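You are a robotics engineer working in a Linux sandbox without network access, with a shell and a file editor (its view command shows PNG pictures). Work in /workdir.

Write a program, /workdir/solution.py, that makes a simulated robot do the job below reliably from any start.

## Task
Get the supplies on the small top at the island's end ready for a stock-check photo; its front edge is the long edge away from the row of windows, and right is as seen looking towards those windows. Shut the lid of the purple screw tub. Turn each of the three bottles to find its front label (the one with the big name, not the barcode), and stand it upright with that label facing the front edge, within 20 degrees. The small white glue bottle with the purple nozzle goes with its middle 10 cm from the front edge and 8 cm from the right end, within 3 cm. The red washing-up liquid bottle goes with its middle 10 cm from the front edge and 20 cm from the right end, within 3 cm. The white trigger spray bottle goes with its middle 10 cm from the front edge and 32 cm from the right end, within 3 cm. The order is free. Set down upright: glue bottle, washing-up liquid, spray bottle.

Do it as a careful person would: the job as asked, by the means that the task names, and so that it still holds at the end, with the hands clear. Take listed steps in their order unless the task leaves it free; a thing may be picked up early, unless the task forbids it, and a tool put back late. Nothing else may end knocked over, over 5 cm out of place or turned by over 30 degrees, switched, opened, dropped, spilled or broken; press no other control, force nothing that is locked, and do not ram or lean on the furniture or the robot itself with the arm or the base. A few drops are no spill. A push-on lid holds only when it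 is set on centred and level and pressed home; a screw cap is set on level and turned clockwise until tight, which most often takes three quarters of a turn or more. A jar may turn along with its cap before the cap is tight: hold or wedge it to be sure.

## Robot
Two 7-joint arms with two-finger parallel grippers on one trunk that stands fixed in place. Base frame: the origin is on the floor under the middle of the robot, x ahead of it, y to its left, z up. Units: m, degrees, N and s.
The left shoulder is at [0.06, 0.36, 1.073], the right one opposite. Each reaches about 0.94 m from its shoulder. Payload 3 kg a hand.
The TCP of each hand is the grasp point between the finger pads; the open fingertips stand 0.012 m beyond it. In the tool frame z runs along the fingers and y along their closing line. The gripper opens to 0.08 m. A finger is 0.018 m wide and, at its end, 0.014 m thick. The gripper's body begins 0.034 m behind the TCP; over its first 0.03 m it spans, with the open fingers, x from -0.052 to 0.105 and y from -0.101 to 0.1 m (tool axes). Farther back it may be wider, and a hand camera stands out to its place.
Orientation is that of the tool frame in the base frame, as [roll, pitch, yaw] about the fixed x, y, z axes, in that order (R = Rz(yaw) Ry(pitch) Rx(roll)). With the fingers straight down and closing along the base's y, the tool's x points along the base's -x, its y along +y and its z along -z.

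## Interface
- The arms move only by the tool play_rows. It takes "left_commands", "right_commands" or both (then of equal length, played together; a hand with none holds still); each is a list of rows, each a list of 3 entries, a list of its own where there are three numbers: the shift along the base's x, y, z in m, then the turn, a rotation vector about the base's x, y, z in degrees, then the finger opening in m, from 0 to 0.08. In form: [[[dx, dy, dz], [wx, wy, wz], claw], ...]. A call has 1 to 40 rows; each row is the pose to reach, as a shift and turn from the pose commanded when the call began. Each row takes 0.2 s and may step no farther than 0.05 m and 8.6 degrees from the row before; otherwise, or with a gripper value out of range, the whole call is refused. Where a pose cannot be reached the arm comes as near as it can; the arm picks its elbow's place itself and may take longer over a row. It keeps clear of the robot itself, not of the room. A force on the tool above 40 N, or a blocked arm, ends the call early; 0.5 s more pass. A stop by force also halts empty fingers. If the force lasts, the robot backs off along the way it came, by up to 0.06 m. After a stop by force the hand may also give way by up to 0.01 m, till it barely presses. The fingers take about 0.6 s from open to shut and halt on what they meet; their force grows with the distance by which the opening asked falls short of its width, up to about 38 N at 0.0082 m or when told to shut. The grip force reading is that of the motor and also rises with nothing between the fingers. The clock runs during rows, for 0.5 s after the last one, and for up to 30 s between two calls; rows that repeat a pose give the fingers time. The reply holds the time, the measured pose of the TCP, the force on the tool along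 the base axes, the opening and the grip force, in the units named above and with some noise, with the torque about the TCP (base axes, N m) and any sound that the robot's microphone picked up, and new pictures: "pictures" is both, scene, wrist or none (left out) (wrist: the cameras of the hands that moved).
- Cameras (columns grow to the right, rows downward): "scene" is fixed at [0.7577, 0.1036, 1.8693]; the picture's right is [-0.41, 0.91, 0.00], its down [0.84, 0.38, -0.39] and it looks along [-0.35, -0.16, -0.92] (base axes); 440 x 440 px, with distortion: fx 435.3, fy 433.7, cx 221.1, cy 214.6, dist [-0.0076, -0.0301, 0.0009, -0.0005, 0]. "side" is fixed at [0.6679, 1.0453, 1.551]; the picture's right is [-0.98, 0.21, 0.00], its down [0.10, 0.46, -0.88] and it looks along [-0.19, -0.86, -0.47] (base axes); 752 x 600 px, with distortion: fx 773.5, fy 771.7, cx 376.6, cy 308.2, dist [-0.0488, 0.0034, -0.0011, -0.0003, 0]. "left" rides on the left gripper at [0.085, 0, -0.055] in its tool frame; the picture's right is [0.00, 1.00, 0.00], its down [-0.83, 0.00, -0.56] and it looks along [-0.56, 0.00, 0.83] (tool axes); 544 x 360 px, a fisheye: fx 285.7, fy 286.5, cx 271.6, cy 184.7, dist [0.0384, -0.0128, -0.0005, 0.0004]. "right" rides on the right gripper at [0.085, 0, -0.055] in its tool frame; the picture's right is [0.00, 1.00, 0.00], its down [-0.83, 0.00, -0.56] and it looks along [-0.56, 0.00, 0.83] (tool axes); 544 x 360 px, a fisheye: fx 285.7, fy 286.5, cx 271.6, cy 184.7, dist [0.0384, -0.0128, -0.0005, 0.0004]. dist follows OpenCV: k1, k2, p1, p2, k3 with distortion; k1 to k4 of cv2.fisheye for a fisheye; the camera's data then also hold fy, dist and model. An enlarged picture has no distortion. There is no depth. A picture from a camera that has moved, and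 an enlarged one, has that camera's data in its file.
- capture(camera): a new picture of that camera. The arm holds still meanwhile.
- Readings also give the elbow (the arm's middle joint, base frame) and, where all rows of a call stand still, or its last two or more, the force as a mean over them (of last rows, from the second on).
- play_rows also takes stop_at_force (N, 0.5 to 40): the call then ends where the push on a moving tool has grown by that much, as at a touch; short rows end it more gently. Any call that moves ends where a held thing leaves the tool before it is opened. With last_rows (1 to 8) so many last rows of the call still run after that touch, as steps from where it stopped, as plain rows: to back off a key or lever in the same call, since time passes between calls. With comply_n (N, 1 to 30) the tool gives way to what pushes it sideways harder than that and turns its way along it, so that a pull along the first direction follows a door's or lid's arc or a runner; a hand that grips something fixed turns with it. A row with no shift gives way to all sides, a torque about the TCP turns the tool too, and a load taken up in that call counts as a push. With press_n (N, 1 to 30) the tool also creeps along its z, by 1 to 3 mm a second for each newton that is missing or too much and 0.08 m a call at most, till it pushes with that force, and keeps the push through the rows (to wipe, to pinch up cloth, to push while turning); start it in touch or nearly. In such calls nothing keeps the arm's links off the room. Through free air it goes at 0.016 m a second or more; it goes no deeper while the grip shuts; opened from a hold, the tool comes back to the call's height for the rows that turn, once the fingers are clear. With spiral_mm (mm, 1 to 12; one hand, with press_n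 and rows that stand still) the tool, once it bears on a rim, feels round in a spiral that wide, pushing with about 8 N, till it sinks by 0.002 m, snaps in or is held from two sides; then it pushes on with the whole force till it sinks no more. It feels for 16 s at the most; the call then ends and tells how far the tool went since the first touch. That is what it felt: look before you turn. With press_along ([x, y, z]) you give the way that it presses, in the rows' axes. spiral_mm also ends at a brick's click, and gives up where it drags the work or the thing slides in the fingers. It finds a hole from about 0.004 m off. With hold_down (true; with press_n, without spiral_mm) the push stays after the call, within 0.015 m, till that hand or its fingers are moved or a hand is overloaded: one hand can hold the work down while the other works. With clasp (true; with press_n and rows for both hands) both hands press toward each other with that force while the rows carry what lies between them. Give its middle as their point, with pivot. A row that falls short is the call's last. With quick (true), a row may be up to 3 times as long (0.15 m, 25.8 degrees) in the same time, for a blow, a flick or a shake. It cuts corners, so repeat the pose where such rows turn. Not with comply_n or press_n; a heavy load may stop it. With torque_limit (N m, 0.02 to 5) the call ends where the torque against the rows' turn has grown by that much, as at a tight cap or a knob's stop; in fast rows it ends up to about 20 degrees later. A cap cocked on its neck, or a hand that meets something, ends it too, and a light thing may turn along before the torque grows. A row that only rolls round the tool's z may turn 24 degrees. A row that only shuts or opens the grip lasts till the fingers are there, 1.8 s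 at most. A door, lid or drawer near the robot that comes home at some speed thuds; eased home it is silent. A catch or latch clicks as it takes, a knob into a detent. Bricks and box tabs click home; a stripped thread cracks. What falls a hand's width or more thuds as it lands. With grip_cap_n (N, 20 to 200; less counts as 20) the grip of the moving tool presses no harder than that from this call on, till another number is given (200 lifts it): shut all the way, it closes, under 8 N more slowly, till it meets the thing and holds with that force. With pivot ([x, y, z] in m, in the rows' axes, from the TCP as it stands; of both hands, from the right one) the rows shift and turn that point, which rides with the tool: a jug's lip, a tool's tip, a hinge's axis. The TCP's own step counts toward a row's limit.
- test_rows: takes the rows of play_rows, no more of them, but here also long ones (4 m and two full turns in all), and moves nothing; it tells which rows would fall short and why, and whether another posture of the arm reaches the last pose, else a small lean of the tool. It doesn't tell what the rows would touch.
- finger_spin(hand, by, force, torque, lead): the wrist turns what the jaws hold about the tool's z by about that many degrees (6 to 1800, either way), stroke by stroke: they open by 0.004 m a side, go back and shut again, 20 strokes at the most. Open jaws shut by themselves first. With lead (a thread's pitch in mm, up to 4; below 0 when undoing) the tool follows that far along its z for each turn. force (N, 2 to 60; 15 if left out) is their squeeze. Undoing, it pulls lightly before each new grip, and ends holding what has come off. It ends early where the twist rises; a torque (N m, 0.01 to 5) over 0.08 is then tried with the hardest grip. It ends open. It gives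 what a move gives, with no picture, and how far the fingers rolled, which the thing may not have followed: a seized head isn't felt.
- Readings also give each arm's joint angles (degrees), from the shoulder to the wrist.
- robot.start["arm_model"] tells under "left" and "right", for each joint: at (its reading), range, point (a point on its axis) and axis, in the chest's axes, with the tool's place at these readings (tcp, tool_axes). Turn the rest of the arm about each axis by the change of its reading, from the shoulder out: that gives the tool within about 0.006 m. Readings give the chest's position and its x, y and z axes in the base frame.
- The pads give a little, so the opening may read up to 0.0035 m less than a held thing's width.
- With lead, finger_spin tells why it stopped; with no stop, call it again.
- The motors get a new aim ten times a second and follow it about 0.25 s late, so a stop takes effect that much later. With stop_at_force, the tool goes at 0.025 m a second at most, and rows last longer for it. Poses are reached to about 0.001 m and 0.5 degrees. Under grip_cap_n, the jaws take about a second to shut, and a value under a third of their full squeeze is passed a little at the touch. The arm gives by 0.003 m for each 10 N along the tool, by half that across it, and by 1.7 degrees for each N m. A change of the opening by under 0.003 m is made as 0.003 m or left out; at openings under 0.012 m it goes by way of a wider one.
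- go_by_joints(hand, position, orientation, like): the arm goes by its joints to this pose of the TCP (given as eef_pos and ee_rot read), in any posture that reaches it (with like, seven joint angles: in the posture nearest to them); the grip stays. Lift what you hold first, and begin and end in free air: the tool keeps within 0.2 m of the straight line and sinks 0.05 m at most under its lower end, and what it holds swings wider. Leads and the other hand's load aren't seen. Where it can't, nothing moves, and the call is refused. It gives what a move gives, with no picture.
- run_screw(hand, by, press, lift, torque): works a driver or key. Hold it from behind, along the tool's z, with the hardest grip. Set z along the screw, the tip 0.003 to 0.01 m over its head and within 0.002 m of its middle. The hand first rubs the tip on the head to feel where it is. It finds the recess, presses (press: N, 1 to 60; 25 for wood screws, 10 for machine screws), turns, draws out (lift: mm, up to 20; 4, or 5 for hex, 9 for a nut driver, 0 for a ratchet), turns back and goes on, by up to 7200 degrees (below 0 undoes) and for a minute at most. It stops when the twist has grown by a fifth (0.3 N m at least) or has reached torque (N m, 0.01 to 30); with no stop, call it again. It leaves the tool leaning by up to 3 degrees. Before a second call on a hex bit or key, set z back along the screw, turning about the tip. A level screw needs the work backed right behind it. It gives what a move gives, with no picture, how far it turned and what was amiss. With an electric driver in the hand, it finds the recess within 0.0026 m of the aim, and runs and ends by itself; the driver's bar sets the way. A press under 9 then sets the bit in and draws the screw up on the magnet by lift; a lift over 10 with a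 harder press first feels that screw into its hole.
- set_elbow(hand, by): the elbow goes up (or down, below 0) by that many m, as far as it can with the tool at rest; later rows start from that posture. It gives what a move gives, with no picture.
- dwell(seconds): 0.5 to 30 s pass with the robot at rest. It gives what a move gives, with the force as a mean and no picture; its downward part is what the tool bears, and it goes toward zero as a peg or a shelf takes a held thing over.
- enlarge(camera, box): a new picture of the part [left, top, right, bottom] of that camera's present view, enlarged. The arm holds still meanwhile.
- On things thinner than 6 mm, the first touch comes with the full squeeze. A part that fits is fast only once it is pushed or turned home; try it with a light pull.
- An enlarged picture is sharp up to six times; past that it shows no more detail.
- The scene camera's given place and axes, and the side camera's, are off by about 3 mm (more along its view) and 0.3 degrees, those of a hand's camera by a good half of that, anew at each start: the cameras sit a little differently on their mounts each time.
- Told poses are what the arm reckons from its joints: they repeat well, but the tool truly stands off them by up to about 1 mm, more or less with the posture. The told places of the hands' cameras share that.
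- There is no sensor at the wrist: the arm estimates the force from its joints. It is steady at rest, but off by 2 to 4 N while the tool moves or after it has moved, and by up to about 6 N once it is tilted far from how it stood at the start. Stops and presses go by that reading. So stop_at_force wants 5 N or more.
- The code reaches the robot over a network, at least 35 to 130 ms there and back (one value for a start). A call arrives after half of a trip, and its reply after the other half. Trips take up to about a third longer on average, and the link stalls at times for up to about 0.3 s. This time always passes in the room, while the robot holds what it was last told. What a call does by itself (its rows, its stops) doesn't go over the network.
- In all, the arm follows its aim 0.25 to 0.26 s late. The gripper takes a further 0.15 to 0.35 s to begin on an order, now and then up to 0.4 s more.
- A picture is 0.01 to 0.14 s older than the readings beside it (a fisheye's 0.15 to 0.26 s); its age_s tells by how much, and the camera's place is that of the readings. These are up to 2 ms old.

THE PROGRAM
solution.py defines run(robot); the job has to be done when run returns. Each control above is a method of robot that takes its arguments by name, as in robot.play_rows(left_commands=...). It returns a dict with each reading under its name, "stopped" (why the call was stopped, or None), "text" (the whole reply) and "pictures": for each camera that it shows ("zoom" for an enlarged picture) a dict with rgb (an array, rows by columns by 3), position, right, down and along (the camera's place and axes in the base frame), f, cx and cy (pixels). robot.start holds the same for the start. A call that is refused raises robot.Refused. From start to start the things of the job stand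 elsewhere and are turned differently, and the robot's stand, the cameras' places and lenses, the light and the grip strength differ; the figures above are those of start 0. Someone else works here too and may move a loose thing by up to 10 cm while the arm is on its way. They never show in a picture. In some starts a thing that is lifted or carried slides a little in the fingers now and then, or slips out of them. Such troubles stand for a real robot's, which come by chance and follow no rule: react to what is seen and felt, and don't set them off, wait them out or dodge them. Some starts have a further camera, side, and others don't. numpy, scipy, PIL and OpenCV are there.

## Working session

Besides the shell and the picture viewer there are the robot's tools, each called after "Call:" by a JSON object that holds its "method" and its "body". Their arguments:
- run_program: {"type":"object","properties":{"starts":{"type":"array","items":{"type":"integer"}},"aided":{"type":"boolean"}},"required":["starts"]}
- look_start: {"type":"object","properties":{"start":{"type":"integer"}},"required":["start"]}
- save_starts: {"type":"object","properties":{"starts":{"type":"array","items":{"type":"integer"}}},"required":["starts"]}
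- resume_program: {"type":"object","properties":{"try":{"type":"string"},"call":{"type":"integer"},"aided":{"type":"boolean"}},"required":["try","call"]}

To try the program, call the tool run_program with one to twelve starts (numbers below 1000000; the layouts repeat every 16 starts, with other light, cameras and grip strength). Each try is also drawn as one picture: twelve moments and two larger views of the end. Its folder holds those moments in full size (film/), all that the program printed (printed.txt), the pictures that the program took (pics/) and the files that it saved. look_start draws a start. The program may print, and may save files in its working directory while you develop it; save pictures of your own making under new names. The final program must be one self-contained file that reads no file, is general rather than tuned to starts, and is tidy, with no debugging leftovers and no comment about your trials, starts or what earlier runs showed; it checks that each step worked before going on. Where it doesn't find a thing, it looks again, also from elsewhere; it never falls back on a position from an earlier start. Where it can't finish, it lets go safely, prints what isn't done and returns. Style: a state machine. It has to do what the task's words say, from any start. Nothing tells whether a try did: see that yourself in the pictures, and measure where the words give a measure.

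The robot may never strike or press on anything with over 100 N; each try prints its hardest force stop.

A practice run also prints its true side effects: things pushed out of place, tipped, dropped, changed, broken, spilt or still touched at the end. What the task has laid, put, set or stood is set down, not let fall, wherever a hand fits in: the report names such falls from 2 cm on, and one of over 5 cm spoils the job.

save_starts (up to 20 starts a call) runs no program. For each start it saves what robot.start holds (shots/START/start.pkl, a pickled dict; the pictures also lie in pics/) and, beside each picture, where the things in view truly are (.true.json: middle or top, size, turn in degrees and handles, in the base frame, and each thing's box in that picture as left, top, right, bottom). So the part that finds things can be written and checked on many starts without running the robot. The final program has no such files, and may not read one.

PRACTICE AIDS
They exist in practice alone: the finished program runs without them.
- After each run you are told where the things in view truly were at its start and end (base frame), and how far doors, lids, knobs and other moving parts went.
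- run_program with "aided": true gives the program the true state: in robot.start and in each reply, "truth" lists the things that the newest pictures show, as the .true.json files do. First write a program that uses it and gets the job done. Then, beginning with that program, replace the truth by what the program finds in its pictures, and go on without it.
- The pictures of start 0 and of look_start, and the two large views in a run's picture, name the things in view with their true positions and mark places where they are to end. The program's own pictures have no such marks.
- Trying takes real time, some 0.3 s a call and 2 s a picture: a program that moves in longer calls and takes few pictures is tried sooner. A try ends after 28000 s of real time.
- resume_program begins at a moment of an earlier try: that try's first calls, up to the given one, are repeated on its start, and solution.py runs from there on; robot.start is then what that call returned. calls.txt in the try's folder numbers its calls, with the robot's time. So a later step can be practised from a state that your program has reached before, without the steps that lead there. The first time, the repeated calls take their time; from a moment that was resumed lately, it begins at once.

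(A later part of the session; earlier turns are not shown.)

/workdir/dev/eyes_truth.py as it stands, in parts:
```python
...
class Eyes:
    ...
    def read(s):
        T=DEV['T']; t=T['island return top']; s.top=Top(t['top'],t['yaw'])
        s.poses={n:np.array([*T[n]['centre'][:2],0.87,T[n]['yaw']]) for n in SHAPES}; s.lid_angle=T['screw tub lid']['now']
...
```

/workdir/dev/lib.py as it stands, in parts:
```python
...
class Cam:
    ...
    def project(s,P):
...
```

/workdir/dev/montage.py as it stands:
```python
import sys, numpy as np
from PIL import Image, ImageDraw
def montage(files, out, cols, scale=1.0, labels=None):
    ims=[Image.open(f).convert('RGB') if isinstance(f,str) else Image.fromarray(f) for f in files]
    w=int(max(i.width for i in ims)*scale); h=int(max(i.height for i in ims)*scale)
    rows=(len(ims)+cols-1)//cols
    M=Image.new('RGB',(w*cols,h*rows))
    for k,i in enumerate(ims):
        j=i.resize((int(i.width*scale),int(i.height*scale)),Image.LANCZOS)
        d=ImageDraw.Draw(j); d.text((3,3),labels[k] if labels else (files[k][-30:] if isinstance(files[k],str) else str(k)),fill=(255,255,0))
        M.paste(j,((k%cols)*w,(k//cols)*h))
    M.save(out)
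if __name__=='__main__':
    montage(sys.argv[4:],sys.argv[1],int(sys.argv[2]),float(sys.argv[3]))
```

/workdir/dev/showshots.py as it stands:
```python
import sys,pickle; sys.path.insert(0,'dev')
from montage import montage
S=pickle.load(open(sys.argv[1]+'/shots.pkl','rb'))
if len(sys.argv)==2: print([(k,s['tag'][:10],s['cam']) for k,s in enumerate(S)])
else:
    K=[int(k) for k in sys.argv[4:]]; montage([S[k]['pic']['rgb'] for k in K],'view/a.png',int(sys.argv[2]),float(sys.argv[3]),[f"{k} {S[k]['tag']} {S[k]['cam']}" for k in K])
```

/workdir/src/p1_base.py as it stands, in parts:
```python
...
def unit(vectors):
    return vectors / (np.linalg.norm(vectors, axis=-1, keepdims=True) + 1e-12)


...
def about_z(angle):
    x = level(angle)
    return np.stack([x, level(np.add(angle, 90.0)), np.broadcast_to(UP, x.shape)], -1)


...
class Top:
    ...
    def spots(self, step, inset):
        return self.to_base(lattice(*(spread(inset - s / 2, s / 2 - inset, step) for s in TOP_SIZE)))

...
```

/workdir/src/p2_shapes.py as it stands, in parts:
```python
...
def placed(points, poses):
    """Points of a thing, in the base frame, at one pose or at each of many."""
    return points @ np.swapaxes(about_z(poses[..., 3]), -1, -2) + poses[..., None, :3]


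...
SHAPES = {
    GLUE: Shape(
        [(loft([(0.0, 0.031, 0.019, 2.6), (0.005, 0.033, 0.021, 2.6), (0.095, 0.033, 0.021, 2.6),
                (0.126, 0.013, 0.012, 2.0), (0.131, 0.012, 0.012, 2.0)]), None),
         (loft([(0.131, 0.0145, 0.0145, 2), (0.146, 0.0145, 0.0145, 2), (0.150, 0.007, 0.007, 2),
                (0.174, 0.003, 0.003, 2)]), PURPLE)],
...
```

View /workdir/view/a.png

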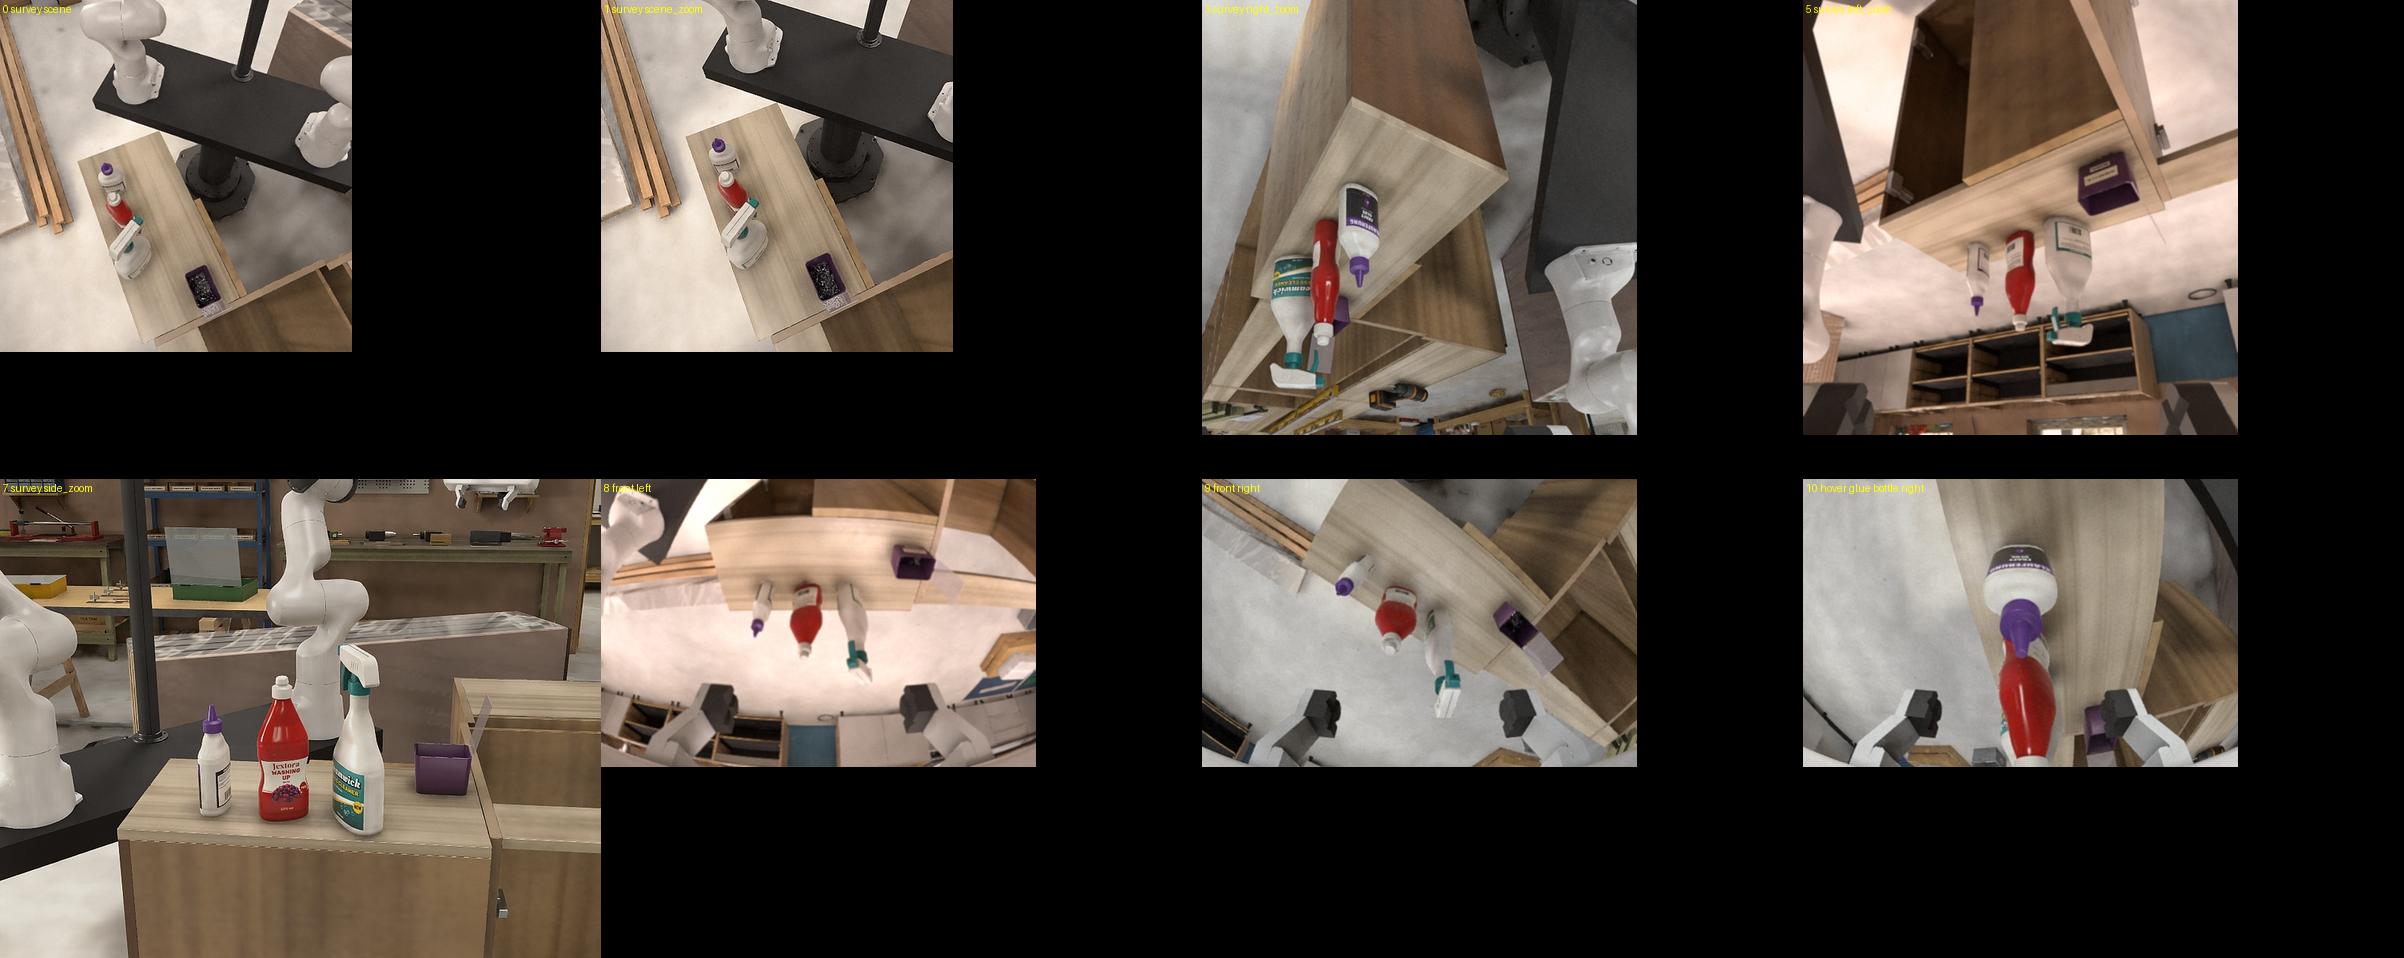

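```bash
cd /workdir; python - <<'E'
import glob,re
for f in sorted(glob.glob('runs/00[678]*/log.txt')):
    last=''
    for l in open(f):
        if 'TRUTH' in l:
            st=last.split()[2] if len(last.split())>2 else ''
            if st not in('carry','set_down','swing_lid','press_lid','regrip') and 'lid' not in l and 'trigger' not in l: print(f[5:17],st,l.strip()[:110])
        elif 'INHAND' not in l: last=l
E
python dev/showshots.py runs/008_start1 4 0.8 11 17 33 40 49 50 55 61
```

```text
006_start15/ withdraw TRUTH washing-up liquid [0.558, -0.087, 0.983] yaw -142.0 tilt 1
006_start15/ withdraw TRUTH washing-up liquid [0.555, -0.085, 0.983] yaw -142.0 tilt 1
006_start15/ withdraw TRUTH washing-up liquid [0.557, -0.086, 0.983] yaw -142.0 tilt 1
006_start15/ withdraw TRUTH washing-up liquid [0.556, -0.086, 0.983] yaw -142.0 tilt 0
006_start15/ withdraw TRUTH spray bottle [0.18, 0.116, 0.13] yaw -66.0 tilt 124
006_start15/ withdraw TRUTH spray bottle [0.175, 0.124, 0.117] yaw -53.0 tilt 130
006_start15/ withdraw TRUTH spray bottle [0.177, 0.124, 0.105] yaw -63.0 tilt 135
006_start15/ approach TRUTH spray bottle [0.178, 0.125, 0.104] yaw -62.0 tilt 134
006_start15/ approach TRUTH spray bottle [0.181, 0.127, 0.102] yaw -62.0 tilt 133
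008_start7/l withdraw TRUTH screw tub [0.664, 0.159, 0.905] yaw -134.0 tilt 0
```

View /workdir/view/a.png

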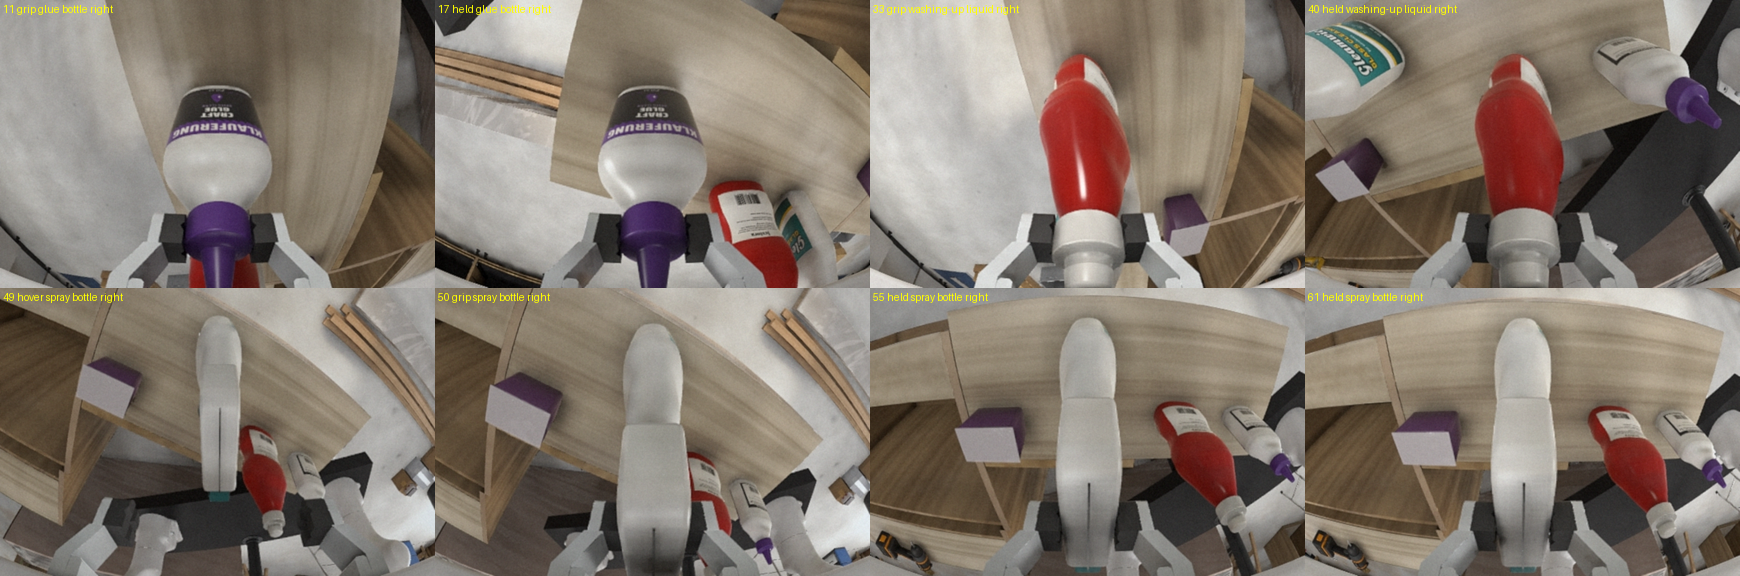

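```bash
cd /workdir
cat > dev/data.py <<'E'
import pickle,glob,sys,numpy as np
sys.path.insert(0,'/workdir/dev')
def load(*parts):
    g={}
    exec(''.join(open('/workdir/src/'+p).read() for p in parts),g); return g
RUNS=sorted(glob.glob('/workdir/runs/00[678]*/shots.pkl'))
def shots(r): return pickle.load(open(r,'rb'))
def tposes(T): return {n:np.array([*T[n]['centre'][:2],T[n]['foot_top_z'][0],T[n]['yaw']]) for n in ("glue bottle","washing-up liquid","spray bottle","screw tub") if n in T}
def ttop(g,T): t=T['island return top']; return g['Top'](t['top'],t['yaw'])
E
cat > dev/colstat.py <<'E'
from data import *
from lib import Cam
import cv2
g=load('p1_base.py','p2_shapes.py'); globals().update({k:v for k,v in g.items() if not k.startswith('__')})
out=[]
for r in RUNS:
    for s in shots(r):
        if s['n']!=1 or not(s['tag'] in('front',) or s['tag'].startswith('hover') or s['cam'].endswith('zoom')): continue
        c=Cam(s['pic']); H,W=c.rgb.shape[:2]; P=tposes(s['truth']); top=ttop(g,s['truth'])
        ids=np.zeros((H,W),np.uint8); allp=[]
        for k,(n,p) in enumerate(P.items()):
            q=placed(SHAPES[n].points,p); allp.append(np.c_[c.project(q),np.linalg.norm(q-c.pos,axis=1),np.full(len(q),k+1)])
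        A=np.concatenate(allp); A=A[np.argsort(-A[:,2])]
        for u,v,d,k in A[::2]: cv2.circle(ids,(int(u),int(v)),int(c.f*0.004/d)+1,int(k),-1)
        def samp(q,want):
            uv=np.rint(c.project(q)).astype(int); ok=(uv>=0).all(1)&(uv<[W,H if s['cam'].endswith('zoom') else 250]).all(1); uv=uv[ok]
            ok2=ids[uv[:,1],uv[:,0]]==want; idx=np.flatnonzero(ok)[ok2]; uv=uv[ok2]; return idx,c.rgb[uv[:,1],uv[:,0]].astype(float)
        _,w=samp(top.spots(0.006,0.01),0)
        if len(w)<100: continue
        rec=dict(run=r,cam=s['cam'],tag=s['tag'],wood=np.median(w,0),woodpx=w[np.random.choice(len(w),300)],mean=c.rgb.reshape(-1,3).mean(0),white=np.percentile(c.rgb.reshape(-1,3),95,axis=0),things={})
        for k,(n,p) in enumerate(P.items()):
            sh=SHAPES[n]; q=placed(sh.points,p); nn=sh.normals@about_z(p[3]).T; f=np.flatnonzero(np.sum(nn*unit(c.pos-q),1)>0.45)
            i,col=samp(q[f],k+1); rec['things'][n]=(f[i],col)
        out.append(rec)
pickle.dump(out,open('/tmp/col.pkl','wb')); print(len(out))
E
cd dev; time python colstat.py; python - <<'E'
import pickle,numpy as np
R=pickle.load(open('/tmp/col.pkl','rb'))
W=np.array([r['wood'] for r in R]); print(np.percentile(W,[1,10,50,90,99],axis=0))
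for nm,X in(('raw',W),('/mean',W/np.array([r['mean'] for r in R])),('/white',W/np.array([r['white'] for r in R]))):
    L=np.log(X); print(nm,np.percentile(np.c_[L[:,0]-L[:,1],L[:,2]-L[:,1],L[:,1]],[1,10,50,90,99],axis=0).round(2).T)
E
python -c "import matplotlib; print(matplotlib.__version__)"; python -c "import sklearn"
```

```text
128
[[104.    103.27   89.27 ]
 [139.    125.7   108.8  ]
 [170.5   160.    141.   ]
 [212.    198.6   175.3  ]
 [238.38  221.785 196.46 ]]
raw [[-0.02  0.02  0.07  0.11  0.18]
 [-0.24 -0.2  -0.14 -0.1  -0.02]
 [ 4.64  4.83  5.08  5.29  5.4 ]]
/mean [[-0.03 -0.02  0.02  0.04  0.04]
 [-0.1  -0.09 -0.06 -0.03 -0.  ]
 [ 0.04  0.11  0.25  0.43  0.52]]
/white [[ 0.01  0.04  0.07  0.09  0.1 ]
 [-0.15 -0.15 -0.12 -0.1  -0.04]
 [-0.42 -0.32 -0.21 -0.13 -0.1 ]]
real	0m5.184s
user	0m4.586s
sys	0m0.379s
Traceback (most recent call last):
  File "<string>", line 1, in <module>
    import matplotlib; print(matplotlib.__version__)
    ^^^^^^^^^^^^^^^^^
ModuleNotFoundError: No module named 'matplotlib'
Traceback (most recent call last):
  File "<string>", line 1, in <module>
    import sklearn
ModuleNotFoundError: No module named 'sklearn'
```

```bash
cd /workdir/dev; cat > tex.py <<'E'
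from data import *
import cv2
g=load('p1_base.py','p2_shapes.py'); globals().update({k:v for k,v in g.items() if not k.startswith('__')})
R=pickle.load(open('/tmp/col.pkl','rb'))
img=np.full((900,1500,3),60,np.uint8); x0=10
for n,sh in SHAPES.items():
    S=np.zeros((len(sh.points),3)); N=np.zeros(len(sh.points))
    for r in R:
        if r['cam'].startswith('scene'): continue
        i,c=r['things'][n]; S[i]+=c/r['wood']*[170,160,141]; N[i]+=1
    C=S/np.maximum(N,1)[:,None]; w=np.abs(sh.points[:,0]).max()
    for face in(-1,1):
        for k in np.flatnonzero((sh.normals[:,1]*face>0.05)&(N>0)):
            x,y,z=sh.points[k]; u=int(x0+(w-face*x)*2000); v=int(560-z*2000)
            cv2.rectangle(img,(u-4,v-3),(u+4,v+3),np.clip(C[k],0,255).tolist(),-1)
        x0+=int(w*4000)+15
for z in range(0,28,2): cv2.line(img,(0,560-z*20),(8,560-z*20),(255,255,0)); cv2.putText(img,str(z),(1470,560-z*20),0,.4,(255,255,0))
# scatter
def put(c,ox,fx,fy):
    for k in range(len(c)):
        u,v=int(ox+fx[k]),int(fy[k])
        if 0<=u<1500 and 580<=v<900: img[v,u]=np.clip(c[k],0,255)
for r in R:
    cs=[r['woodpx']]+[c[np.random.choice(len(c),150)] for i,c in r['things'].values() if len(c)]
    c=np.concatenate(cs)/r['wood']; L=np.log(c+0.08)-np.log(1.08); c=c*[170,160,141]*1.3
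    put(c,250,(L[:,0]-L[:,1])*120,740-(L[:,2]-L[:,1])*120)
    put(c,800,(L[:,2]-L[:,0])*400,640-(L[:,1])*110)
cv2.drawMarker(img,(250,740),(0,255,0)); cv2.drawMarker(img,(800,640),(0,255,0))
cv2.imwrite('../view/a.png',img[...,::-1])
E
python tex.py
```

```text
(no output)
```

View /workdir/view/a.png

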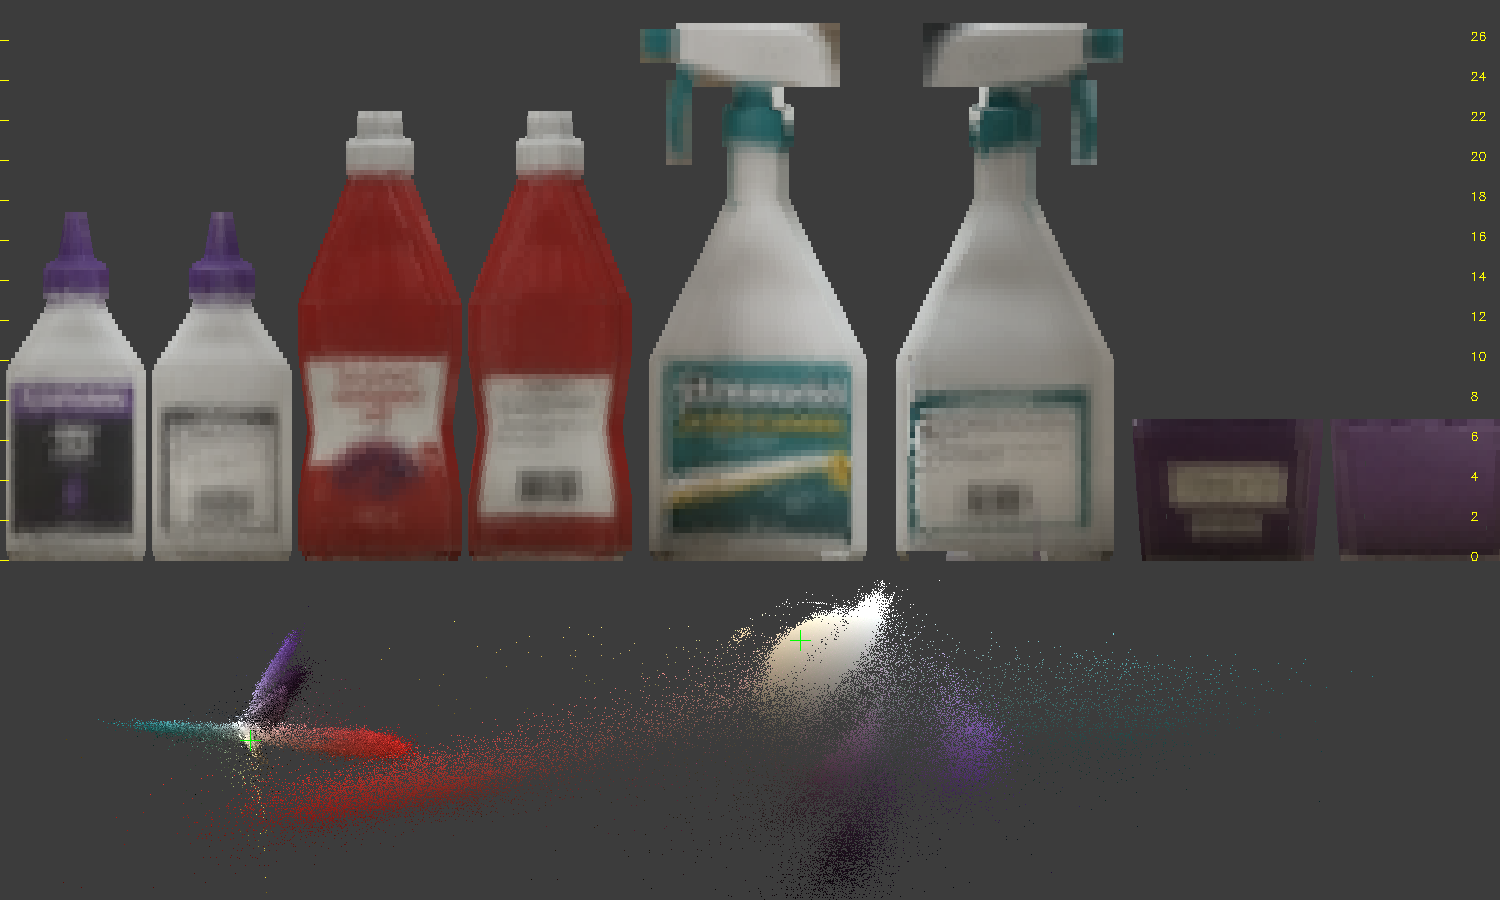

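```bash
cd /workdir; cat > dev/cls.py <<'E'
from data import *
from lib import Cam
import cv2
from montage import montage
g=load('p1_base.py','p2_shapes.py'); globals().update({k:v for k,v in g.items() if not k.startswith('__')})
WOOD_TINT = np.array([1.07, 1.0, 0.88])
def ramp(values, low, high): return np.clip((values - low) / (high - low), 0, 1)
def shares(rgb,wood):
    r,g,b=np.moveaxis(np.log(cv2.GaussianBlur(rgb.astype(np.float32),(0,0),0.8)/wood*WOOD_TINT+0.08),-1,0)
    red=ramp(r-np.maximum(g,b)-np.maximum(0,g-b),0.15,0.65)
    purple=ramp(np.minimum(b-g-0.3*(r-g),1.5*(r-g)),0.04,0.2)
    teal=ramp(g-r-1.5*np.abs(b-g),0.05,0.35)
    plain=1-np.maximum(np.maximum(red,purple),teal)
    dark=plain*ramp(-g,0.45,0.9)*ramp(b-r,-0.25,-0.12)
    white=plain*ramp(g,-0.7,-0.4)*ramp(b-r,-0.16,-0.06)
    return np.stack([red,purple,teal,dark,white],-1)
PAL=np.array([[255,0,0],[200,0,255],[0,220,200],[0,0,0],[255,255,255.]])
def show(m): return (m@PAL+np.maximum(0,1-m.sum(-1,keepdims=True))*[130,110,40]).clip(0,255).astype(np.uint8)
if __name__=='__main__':
    rng=np.random.default_rng(int(sys.argv[1])); ims=[]
    for r in rng.choice(RUNS,8,replace=False):
        S=[s for s in shots(r) if s['cam'].endswith('zoom') or s['cam'] in('left','right')]; s=S[rng.integers(len(S))]
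        c=Cam(s['pic']); top=ttop(g,s['truth']); uv=np.rint(c.project(top.spots(0.006,0.01))).astype(int); H,W=c.rgb.shape[:2]; uv=uv[(uv>=0).all(1)&(uv<[W,H]).all(1)]
        wood=np.median(c.rgb[uv[:,1],uv[:,0]],0)
        for im in(c.rgb,show(shares(c.rgb,wood))): ims.append(cv2.resize(im,(400,400*H//W),interpolation=cv2.INTER_AREA))
    montage(ims,'../view/a.png',4,1.0,['']*16)
E
cd dev; python cls.py 1
```

```text
(no output)
```

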